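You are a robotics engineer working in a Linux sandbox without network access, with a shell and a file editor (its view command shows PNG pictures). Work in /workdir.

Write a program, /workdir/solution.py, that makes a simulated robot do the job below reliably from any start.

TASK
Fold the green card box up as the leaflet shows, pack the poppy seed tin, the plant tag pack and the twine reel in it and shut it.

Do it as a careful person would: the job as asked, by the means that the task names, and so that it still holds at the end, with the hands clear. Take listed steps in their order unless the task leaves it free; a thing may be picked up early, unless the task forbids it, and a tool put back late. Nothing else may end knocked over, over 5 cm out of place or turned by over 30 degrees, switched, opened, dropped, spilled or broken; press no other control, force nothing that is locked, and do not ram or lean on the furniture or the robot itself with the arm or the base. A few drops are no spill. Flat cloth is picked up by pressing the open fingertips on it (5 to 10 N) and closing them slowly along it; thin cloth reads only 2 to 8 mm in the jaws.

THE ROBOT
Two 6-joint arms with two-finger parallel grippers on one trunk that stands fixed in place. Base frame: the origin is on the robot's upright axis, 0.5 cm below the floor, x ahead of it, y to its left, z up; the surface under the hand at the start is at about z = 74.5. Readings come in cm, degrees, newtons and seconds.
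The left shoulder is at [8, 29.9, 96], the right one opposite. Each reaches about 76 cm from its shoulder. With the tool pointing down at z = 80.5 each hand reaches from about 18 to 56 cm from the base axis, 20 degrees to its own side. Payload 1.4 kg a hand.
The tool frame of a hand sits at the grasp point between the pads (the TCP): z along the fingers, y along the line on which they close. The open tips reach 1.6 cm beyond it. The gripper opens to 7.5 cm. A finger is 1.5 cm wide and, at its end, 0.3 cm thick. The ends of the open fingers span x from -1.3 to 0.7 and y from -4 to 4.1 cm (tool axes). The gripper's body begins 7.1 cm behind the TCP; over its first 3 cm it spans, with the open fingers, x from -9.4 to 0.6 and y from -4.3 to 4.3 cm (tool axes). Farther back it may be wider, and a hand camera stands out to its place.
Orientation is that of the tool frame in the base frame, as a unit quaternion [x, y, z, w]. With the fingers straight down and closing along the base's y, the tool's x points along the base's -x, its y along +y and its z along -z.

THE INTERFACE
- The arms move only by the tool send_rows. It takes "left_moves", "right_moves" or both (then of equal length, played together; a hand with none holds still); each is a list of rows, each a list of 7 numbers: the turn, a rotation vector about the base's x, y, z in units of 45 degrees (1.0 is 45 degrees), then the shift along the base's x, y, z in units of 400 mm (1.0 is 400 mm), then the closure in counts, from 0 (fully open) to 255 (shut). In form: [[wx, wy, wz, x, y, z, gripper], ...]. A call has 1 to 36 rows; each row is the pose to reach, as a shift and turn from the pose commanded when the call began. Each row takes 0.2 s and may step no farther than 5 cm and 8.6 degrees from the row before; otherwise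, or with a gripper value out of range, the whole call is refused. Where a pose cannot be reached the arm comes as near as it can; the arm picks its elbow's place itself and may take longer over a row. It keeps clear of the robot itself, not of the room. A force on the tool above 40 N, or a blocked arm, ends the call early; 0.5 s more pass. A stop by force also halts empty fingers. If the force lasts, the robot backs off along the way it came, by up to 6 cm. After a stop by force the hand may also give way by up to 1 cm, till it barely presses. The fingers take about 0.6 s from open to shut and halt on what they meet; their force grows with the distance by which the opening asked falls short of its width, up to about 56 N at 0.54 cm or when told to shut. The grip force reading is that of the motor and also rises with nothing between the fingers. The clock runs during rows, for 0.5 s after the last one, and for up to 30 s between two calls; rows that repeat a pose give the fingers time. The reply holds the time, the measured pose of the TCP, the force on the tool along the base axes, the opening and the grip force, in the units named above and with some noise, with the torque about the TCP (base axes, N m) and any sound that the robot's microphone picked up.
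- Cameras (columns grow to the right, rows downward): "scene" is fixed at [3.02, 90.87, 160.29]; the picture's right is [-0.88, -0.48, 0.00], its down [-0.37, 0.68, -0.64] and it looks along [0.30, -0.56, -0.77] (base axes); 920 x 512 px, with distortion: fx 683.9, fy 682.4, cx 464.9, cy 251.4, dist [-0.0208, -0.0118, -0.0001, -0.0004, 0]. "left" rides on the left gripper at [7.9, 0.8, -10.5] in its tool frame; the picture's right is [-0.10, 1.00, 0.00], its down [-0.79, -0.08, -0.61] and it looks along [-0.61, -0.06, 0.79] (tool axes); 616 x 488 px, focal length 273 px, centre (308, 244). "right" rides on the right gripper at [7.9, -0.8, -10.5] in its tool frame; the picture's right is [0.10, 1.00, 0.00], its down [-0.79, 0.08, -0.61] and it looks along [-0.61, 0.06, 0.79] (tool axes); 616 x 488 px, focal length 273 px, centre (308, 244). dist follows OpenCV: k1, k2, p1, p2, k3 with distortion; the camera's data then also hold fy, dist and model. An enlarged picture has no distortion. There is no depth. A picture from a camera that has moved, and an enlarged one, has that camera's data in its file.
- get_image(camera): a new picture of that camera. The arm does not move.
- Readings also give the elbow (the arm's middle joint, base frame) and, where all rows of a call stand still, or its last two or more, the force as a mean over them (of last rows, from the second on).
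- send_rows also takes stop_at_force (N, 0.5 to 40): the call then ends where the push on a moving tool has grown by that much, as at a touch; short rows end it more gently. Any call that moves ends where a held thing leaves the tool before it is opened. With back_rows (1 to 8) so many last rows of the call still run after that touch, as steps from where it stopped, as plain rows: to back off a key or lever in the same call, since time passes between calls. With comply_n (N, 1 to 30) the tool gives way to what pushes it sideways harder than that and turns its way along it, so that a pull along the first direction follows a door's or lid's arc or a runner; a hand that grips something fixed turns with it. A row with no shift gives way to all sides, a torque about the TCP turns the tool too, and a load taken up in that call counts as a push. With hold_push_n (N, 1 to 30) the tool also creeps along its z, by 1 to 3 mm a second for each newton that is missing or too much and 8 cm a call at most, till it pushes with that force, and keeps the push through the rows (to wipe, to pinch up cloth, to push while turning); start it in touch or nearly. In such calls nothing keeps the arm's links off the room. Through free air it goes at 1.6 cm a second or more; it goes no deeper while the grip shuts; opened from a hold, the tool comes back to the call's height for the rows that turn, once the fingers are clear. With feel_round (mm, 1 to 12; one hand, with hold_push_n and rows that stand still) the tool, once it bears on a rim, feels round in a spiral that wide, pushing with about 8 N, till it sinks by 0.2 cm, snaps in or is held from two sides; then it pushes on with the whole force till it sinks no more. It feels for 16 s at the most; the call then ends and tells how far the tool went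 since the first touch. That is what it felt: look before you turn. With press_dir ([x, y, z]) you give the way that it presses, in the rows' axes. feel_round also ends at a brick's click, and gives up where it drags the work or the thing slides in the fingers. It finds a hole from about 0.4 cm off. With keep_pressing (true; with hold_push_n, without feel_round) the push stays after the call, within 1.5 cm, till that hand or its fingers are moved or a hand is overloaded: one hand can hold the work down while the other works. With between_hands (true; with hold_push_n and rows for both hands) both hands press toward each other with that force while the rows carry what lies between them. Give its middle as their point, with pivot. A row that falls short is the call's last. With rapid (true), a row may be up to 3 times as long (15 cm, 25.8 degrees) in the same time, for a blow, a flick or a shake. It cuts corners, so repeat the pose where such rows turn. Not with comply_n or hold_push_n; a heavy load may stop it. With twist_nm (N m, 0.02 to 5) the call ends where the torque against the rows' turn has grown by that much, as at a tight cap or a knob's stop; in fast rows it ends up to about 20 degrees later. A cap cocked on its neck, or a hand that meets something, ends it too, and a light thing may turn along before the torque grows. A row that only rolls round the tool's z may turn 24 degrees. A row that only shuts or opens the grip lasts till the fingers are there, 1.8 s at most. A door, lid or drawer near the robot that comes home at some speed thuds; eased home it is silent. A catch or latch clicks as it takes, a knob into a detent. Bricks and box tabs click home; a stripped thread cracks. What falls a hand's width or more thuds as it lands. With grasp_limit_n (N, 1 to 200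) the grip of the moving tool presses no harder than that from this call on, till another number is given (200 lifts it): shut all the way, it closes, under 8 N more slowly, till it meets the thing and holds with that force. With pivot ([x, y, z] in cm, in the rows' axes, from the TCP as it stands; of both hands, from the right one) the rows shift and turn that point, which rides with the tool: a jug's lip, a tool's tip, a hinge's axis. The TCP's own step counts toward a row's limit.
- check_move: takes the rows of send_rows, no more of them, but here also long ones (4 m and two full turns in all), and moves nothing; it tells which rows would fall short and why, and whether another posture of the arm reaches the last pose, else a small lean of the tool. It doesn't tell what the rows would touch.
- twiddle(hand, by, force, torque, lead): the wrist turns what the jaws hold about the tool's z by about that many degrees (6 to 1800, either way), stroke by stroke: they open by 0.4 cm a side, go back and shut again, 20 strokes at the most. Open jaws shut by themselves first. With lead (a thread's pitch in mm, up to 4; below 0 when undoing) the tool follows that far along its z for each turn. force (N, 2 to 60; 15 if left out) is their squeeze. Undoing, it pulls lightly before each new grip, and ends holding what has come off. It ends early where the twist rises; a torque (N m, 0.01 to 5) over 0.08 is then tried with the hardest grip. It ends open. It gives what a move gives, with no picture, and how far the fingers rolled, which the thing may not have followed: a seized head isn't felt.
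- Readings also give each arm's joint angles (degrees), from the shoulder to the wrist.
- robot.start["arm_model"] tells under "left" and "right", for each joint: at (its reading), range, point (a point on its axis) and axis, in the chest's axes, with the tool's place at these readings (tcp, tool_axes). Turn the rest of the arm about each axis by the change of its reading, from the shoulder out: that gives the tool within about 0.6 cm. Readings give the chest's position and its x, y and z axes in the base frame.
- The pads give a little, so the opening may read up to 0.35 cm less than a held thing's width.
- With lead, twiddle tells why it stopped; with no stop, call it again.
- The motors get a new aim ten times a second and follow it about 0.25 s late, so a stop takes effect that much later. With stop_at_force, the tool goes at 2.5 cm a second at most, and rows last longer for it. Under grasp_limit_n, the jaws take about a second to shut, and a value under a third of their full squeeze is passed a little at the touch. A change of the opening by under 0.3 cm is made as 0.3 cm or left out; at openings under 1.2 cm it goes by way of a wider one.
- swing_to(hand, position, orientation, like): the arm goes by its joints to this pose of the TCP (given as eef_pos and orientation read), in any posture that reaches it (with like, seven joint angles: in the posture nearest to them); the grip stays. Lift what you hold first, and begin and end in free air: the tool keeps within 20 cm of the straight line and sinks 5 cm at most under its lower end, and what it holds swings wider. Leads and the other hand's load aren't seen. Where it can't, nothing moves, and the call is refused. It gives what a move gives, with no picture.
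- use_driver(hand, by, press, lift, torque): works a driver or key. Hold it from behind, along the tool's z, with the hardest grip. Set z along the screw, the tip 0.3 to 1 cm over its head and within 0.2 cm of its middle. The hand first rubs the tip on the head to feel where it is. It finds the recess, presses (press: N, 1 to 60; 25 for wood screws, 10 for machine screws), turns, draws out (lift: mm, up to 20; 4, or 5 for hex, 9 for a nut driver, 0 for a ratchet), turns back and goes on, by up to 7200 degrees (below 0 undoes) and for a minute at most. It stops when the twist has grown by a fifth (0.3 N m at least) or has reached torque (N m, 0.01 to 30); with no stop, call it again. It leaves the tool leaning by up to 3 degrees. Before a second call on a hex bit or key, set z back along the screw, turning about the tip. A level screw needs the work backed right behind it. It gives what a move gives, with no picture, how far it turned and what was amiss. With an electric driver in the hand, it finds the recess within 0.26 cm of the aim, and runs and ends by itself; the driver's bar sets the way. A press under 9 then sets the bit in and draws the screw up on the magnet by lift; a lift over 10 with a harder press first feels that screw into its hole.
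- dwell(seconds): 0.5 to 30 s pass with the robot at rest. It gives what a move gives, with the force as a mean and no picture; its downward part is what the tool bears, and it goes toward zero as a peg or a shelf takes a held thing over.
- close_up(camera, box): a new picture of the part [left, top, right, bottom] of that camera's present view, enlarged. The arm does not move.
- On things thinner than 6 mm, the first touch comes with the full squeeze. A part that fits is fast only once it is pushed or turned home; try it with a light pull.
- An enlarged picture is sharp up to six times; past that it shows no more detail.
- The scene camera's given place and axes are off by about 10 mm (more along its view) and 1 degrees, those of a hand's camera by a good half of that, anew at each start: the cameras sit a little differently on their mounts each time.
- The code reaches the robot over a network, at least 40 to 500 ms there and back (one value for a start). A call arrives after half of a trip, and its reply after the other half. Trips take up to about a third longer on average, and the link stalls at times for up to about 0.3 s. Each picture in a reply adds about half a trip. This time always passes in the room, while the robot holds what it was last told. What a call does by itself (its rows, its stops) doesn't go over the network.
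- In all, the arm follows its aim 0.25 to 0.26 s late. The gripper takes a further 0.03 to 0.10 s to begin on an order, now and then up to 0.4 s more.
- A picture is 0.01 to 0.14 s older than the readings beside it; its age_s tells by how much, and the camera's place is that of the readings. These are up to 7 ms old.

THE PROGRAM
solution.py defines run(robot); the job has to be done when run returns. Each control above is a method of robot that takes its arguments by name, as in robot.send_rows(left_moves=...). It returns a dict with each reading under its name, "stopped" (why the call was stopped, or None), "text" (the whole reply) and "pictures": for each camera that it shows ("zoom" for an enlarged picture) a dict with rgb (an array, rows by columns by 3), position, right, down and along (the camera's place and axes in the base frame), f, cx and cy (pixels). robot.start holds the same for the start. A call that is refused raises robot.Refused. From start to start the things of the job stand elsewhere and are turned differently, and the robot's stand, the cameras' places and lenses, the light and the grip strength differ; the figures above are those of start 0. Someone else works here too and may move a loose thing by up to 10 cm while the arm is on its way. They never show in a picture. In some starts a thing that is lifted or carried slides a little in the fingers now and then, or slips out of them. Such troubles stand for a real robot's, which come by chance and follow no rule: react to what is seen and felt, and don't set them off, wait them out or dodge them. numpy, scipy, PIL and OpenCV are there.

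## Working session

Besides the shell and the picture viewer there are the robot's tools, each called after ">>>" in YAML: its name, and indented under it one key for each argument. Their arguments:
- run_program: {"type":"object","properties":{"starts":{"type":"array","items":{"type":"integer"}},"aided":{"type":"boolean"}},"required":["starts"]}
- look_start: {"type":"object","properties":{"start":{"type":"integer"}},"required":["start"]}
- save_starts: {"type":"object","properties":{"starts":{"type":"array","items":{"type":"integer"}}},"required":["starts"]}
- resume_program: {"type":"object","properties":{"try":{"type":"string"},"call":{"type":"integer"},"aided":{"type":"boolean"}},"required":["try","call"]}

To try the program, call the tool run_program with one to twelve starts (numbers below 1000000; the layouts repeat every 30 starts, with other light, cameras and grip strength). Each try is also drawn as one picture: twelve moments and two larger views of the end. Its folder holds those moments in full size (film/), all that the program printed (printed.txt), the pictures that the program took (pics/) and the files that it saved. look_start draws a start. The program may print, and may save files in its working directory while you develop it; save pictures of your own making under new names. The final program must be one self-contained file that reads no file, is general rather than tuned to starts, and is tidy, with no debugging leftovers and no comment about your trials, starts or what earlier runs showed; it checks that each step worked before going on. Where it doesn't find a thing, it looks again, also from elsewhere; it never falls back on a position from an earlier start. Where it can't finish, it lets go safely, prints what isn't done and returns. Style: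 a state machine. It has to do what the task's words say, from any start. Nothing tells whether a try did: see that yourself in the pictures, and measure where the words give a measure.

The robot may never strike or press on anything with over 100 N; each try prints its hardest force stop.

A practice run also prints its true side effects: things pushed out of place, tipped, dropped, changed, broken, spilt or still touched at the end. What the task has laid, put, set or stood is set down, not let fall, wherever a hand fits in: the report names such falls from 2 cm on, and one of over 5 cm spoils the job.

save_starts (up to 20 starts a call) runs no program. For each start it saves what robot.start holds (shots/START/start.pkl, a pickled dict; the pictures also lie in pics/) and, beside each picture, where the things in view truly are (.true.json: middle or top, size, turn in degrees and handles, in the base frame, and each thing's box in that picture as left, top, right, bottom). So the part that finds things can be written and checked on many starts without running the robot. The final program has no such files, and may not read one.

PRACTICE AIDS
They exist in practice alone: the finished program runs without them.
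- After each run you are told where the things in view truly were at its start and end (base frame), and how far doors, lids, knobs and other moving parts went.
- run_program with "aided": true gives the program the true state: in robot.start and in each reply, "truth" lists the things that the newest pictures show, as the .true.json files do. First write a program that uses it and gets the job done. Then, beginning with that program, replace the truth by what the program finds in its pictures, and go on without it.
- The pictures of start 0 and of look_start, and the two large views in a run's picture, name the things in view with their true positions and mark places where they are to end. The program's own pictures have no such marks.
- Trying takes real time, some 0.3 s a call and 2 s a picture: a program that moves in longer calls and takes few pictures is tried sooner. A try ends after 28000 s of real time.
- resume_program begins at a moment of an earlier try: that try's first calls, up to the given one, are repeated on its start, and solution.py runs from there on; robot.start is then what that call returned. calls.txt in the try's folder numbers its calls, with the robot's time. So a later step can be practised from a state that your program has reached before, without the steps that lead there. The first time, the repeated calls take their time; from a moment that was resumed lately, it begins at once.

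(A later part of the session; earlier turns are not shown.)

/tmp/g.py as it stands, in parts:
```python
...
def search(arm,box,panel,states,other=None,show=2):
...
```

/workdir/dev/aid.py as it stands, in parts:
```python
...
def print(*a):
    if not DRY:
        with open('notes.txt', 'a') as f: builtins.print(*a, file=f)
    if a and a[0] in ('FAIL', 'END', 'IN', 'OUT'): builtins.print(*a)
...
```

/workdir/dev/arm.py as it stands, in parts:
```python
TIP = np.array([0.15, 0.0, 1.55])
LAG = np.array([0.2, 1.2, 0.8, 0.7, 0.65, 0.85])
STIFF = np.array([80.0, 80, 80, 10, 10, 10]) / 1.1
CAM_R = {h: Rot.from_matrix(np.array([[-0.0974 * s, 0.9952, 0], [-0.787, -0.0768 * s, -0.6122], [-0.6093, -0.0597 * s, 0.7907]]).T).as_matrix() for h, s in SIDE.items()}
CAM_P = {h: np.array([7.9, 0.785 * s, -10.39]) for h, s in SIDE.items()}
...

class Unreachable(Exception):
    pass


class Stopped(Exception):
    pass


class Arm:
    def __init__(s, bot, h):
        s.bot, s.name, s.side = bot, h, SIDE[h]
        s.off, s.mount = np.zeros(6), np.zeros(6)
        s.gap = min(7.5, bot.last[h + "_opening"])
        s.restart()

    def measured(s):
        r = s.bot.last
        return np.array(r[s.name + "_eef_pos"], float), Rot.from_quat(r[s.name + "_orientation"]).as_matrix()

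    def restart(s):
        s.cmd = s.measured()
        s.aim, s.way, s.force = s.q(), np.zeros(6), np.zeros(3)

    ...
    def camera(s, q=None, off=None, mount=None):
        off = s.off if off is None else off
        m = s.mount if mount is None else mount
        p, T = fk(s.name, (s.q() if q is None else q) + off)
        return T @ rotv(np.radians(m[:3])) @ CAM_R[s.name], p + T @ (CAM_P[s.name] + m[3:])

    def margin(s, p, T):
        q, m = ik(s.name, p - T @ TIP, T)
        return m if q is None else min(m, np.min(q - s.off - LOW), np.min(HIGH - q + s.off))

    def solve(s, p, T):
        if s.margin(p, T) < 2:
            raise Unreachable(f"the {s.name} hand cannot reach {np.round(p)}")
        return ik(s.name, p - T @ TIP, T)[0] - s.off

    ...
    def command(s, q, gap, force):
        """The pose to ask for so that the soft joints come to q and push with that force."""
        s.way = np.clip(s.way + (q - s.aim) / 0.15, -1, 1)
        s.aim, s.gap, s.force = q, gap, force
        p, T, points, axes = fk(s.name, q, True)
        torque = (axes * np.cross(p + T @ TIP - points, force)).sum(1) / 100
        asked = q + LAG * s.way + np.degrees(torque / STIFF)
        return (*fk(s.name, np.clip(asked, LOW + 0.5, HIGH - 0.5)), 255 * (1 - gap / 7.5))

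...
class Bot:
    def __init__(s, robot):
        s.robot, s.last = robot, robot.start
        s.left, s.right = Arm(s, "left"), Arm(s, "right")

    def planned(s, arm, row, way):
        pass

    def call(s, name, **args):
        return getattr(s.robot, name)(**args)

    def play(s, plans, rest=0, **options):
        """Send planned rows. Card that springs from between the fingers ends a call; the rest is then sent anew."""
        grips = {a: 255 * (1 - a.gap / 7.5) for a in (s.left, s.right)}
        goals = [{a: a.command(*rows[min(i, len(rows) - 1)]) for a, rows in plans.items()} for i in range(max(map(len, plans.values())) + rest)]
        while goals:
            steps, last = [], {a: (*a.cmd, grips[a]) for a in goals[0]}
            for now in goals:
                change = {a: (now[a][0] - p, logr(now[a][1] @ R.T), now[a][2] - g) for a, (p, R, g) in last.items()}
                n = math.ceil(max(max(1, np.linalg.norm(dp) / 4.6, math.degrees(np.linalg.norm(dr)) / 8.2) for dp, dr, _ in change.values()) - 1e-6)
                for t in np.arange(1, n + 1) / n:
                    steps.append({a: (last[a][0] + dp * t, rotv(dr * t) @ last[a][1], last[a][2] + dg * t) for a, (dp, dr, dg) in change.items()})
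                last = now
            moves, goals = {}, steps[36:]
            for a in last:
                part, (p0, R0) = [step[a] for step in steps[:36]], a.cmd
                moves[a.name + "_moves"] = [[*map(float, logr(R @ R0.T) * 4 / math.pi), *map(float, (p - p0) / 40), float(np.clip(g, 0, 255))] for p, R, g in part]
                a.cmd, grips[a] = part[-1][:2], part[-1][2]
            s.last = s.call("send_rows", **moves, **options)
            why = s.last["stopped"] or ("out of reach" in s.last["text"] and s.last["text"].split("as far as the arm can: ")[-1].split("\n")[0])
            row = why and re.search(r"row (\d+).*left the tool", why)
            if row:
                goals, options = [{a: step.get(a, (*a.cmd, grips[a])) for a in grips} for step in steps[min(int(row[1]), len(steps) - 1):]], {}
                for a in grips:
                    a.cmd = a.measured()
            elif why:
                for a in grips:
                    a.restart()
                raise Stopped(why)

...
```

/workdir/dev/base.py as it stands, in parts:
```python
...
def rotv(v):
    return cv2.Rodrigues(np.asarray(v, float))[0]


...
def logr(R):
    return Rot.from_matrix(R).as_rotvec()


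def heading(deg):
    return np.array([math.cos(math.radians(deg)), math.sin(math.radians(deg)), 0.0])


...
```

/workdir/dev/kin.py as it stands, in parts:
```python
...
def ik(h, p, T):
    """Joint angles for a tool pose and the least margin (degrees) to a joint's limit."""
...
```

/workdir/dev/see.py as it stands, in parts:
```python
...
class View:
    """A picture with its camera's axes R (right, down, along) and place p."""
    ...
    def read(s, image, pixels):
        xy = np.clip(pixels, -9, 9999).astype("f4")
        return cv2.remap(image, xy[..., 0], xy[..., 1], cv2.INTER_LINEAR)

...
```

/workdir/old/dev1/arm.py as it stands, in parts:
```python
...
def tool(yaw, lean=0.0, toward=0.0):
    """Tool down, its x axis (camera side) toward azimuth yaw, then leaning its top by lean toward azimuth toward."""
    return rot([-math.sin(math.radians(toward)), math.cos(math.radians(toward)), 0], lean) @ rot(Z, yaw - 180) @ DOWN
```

View /workdir/runs/064_start15/film.png

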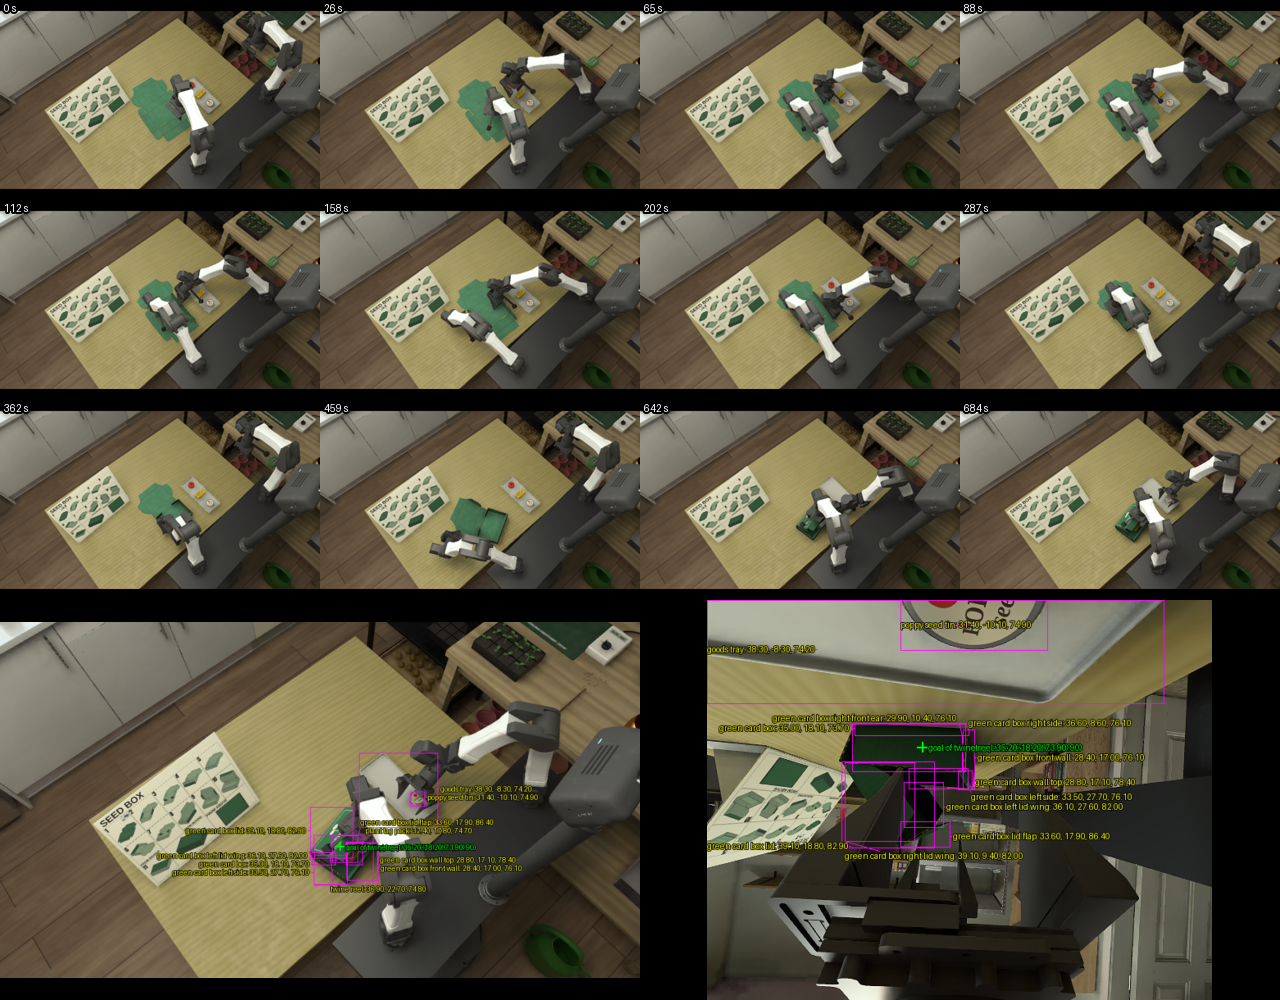

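```bash
cd /workdir && python3 - <<'EOF'
import re
a=open('dev/arm.py').read()
a=a.replace('''LAG = np.array([0.2, 1.2, 0.8, 0.7, 0.65, 0.85])
''','''LAG = np.array([0.2, 1.2, 0.8, 0.7, 0.65, 0.85])
SAG = np.array([0, 0, 0.4, -0.1, 0, 0])
''')
a=a.replace("asked = q + LAG * s.way +","asked = q - SAG + LAG * s.way +")
a=a.replace('''class Unreachable(Exception):
    pass


class Stopped(Exception):
    pass
''','''class Trouble(Exception):
    """A step cannot go on as planned."""
''').replace('raise Unreachable','raise Trouble').replace('raise Stopped','raise Trouble')
i=a.index("    def play(s, plans")
a=a[:i]+'''    def rows(s, steps):
        return {arm.name + "_moves": [[*map(float, logr(R @ arm.cmd[1].T) * 4 / math.pi), *map(float, (p - arm.cmd[0]) / 40), float(np.clip(grip, 0, 255))]
                                      for p, R, grip in (step[arm] for step in steps)] for arm in steps[0]}

    def cleared(s, steps):
        """The steps, bent outward where an arm would come too near the robot itself."""
        for _ in range(6):
            text = s.call("check_move", **s.rows(steps))["text"]
            short = {arm: [int(n) for line in text.split("\\n") if line.startswith(arm.name) for n in re.findall(r"row (\\d+):", line)] for arm in steps[0]}
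            if not any(short.values()):
                return steps
            for arm, rows in short.items():
                for i, step in enumerate(steps, 1):
                    share = max([0] + [1 - abs(i - row) / 5 for row in rows])
                    step[arm] = (step[arm][0] + 0.6 * share * heading(35 * arm.side), *step[arm][1:])
        raise Trouble("the way is not free: " + text)

    def play(s, plans, rest=0, **options):
        """Send planned rows. Card that springs from between the fingers ends a call; the rest is then sent anew."""
        goals = [{arm: arm.command(*rows[min(i, len(rows) - 1)]) for arm, rows in plans.items()} for i in range(max(map(len, plans.values())) + rest)]
        while goals:
            steps, last = [], {arm: arm.cmd for arm in goals[0]}
            for goal in goals:
                change = {arm: (goal[arm][0] - p, logr(goal[arm][1] @ R.T), goal[arm][2] - grip) for arm, (p, R, grip) in last.items()}
                n = math.ceil(max(max(1, np.linalg.norm(dp) / 4.3, math.degrees(np.linalg.norm(dr)) / 8.2) for dp, dr, _ in change.values()) - 1e-6)
                for t in np.arange(1, n + 1) / n:
                    steps.append({arm: (last[arm][0] + dp * t, rotv(dr * t) @ last[arm][1], last[arm][2] + dg * t) for arm, (dp, dr, dg) in change.items()})
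                last = goal
            part, goals = s.cleared(steps[:36]), steps[36:]
            s.last = s.call("send_rows", **s.rows(part), **options)
            s.clicks += s.last["text"].count("click")
            for arm, cmd in part[-1].items():
                arm.cmd = cmd
            if s.last["stopped"]:
                row = re.search(r"row (\\d+).*left the tool", s.last["stopped"])
                if row:
                    goals, options = [{arm: step.get(arm, arm.cmd) for arm in s.arms} for step in steps[min(int(row[1]), len(steps) - 1):]], {}
                for arm in s.arms:
                    arm.cmd = (*arm.measured(), arm.cmd[2])
                if not row:
                    raise Trouble(s.last["stopped"])

    def wait(s, seconds):
        s.last = s.call("dwell", seconds=seconds)
        s.clicks += s.last["text"].count("click")

    def picture(s, camera):
        s.last = s.call("get_image", camera=camera)
        return s.last["pictures"][camera]
'''
a=a.replace('''        s.robot, s.last = robot, robot.start
        s.left, s.right = Arm(s, "left"), Arm(s, "right")''','''        s.robot, s.last, s.clicks = robot, robot.start, 0
        s.arms = s.left, s.right = Arm(s, "left"), Arm(s, "right")''')
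a=a.replace('''        s.gap = min(7.5, bot.last[h + "_opening"])
        s.restart()
''','''        s.cmd = (*s.measured(), 255 * max(0, 1 - s.opening() / 7.5))
        s.restart()

    def opening(s):
        return s.bot.last[s.name + "_opening"]
''')
a=a.replace('''        s.cmd = s.measured()
        s.aim, s.way, s.force = s.q(), np.zeros(6), np.zeros(3)''','''        """Plan on from where the arm has got to."""
        s.aim, s.gap, s.way, s.force = s.q(), 7.5 * (1 - s.cmd[2] / 255), np.zeros(6), np.zeros(3)''')
a=a.replace('''    def margin(s, p, T):''','''    def view(s):
        return View(s.bot.picture(s.name), *s.camera())

    def margin(s, p, T):''')
open('dev/arm.py','w').write(a)
EOF
grep -rl "check_move" runs/*/calls.txt 2>/dev/null | head; grep -rh "would" runs/*/printed.txt | cut -c1-300 | head -8
cat > /tmp/p.py <<'EOF'
for n in 'base kin model see arm'.split(): exec(open('dev/%s.py'%n).read())
np.set_printoptions(suppress=True,linewidth=200,precision=1)
for h,az in (('left',105),('left',125),('right',-125),('right',-105)):
  for lean,dist in ((17,42),(22,42),(25,46)):
    out=[]
    for b in ((42.5,8),(42.5,22),(34,21),(50,27),(33,21),(47,33),(40,6)):
        T=tool(az,lean,az); d=T@[-.28,0,.96]; p=np.r_[b,74.5]-dist*d-T@CAM_P[h]
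        q,m=ik(h,p,T); out.append(m)
    print(h,az,lean,dist,np.array(out),p+T@TIP-np.r_[b,74.5],q)
EOF
python3 /tmp/p.py
```

```text
runs/018_start17/calls.txt
runs/023_start17/calls.txt
90 0.5 left hand would fall short: row 6, 7, 8, 9, 10, 11, 12, 13 (row 6: the arm would meet the robot's body; short by 1.2 cm and 0.0 degrees; no clear posture reaches the last pose from here)
90 6 left hand would fall short: row 6, 7, 8, 9, 10, 11, 12, 13 (row 6: the arm would meet the robot's body; short by 0.5 cm and 0.0 degrees; no clear posture reaches the last pose from here)
180 0.5 left hand would fall short: row 8, 9, 10, 11, 12, 13 (row 8: the arm would meet the robot's body; short by 1.0 cm and 0.0 degrees; no clear posture reaches the last pose from here)
180 6 left hand would fall short: row 7, 8, 9, 10, 11, 12, 13 (row 7: the arm would meet the robot's body; short by 1.3 cm and 0.0 degrees; no clear posture reaches the last pose from here)
FAIL front_roll Stopped("row 6 (row 6: the arm would meet the robot's body; short by 1.3 cm and 0.0 degrees)")
FAIL front_roll Stopped("row 21 (row 21: the arm would meet the robot's body; short by 1.0 cm and 1.0 degrees)")
FAIL front_roll Stopped('row 26 (row 26: the arm would meet the other arm; short by 1.3 cm and 0.0 degrees)')
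FAIL front_roll Stopped('row 3 (row 3: the arm would meet the other arm; short by 0.3 cm and 0.0 degrees)')
left 105 17 42 [ 10.    3.    3.9  -8.9   3.5 -10.4  12.1] [-3.9 11.5 26. ] [ 21.2   8.4  85.4  75.9  76.3 -52.6]
left 105 22 42 [ 14.8   4.1   3.9  -7.5   3.3 -11.4  17. ] [-4.5 13.7 24.8] [ 15.2   2.9  94.5  71.   71.1 -57.9]
left 105 25 46 [  8.2  -5.3  -5.8 -21.8  -6.5 -10.2  10.4] [-5.5 17.4 27. ] [  6.5  -0.5  93.2  77.6  66.8 -66.6]
left 125 17 42 [17.  11.2  8.6  5.5  7.9  3.1 18. ] [-7.6  9.5 26. ] [ 28.    0.9  93.9  70.   82.4 -26. ]
left 125 22 42 [23.8 14.4  9.4 10.   8.3  5.5 24.7] [-8.9 11.3 24.8] [ 24.1  -7.8 105.4  63.3  78.9 -29. ]
left 125 25 46 [18.7  6.3 -1.2  3.  -2.6 -3.1 19.4] [-11.1  14.5  27. ] [ 17.5 -16.1 107.3  68.6  75.1 -34.8]
right -125 17 42 [ 14.  -21.    0.7 -42.7   2.7 -51.3  17.1] [-7.6 -9.5 26. ] [44.9 16.7 75.6 70.9 87.1 -9.7]
right -125 22 42 [ 26.3  10.1  21.4 -28.9  21.8 -37.3  27.7] [ -8.9 -11.3  24.8] [ 43.7   6.2  91.8  60.3  85.8 -10.5]
right -125 25 46 [ 26.3  19.8  24.5 -18.6  24.6 -26.7  26.2] [-11.1 -14.5  27. ] [ 41.7  -4.3  98.2  61.8  84.4 -12.1]
right -105 17 42 [  7.9 -23.2  -0.5 -45.7   2.3 -52.9  12.2] [ -3.9 -11.5  26. ] [ 38.3  21.6  68.8  75.8  79.9 -35.5]
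right -105 22 42 [ 19.4 -10.7  20.2 -33.3  21.1 -39.8  21.6] [ -4.5 -13.7  24.8] [ 34.5  12.7  83.7  66.4  75.9 -38.4]
right -105 25 46 [ 18.1  13.   23.  -24.7  23.6 -30.2  18.9] [ -5.5 -17.4  27. ] [ 28.7   5.2  87.8  69.1  72.2 -43.5]
```

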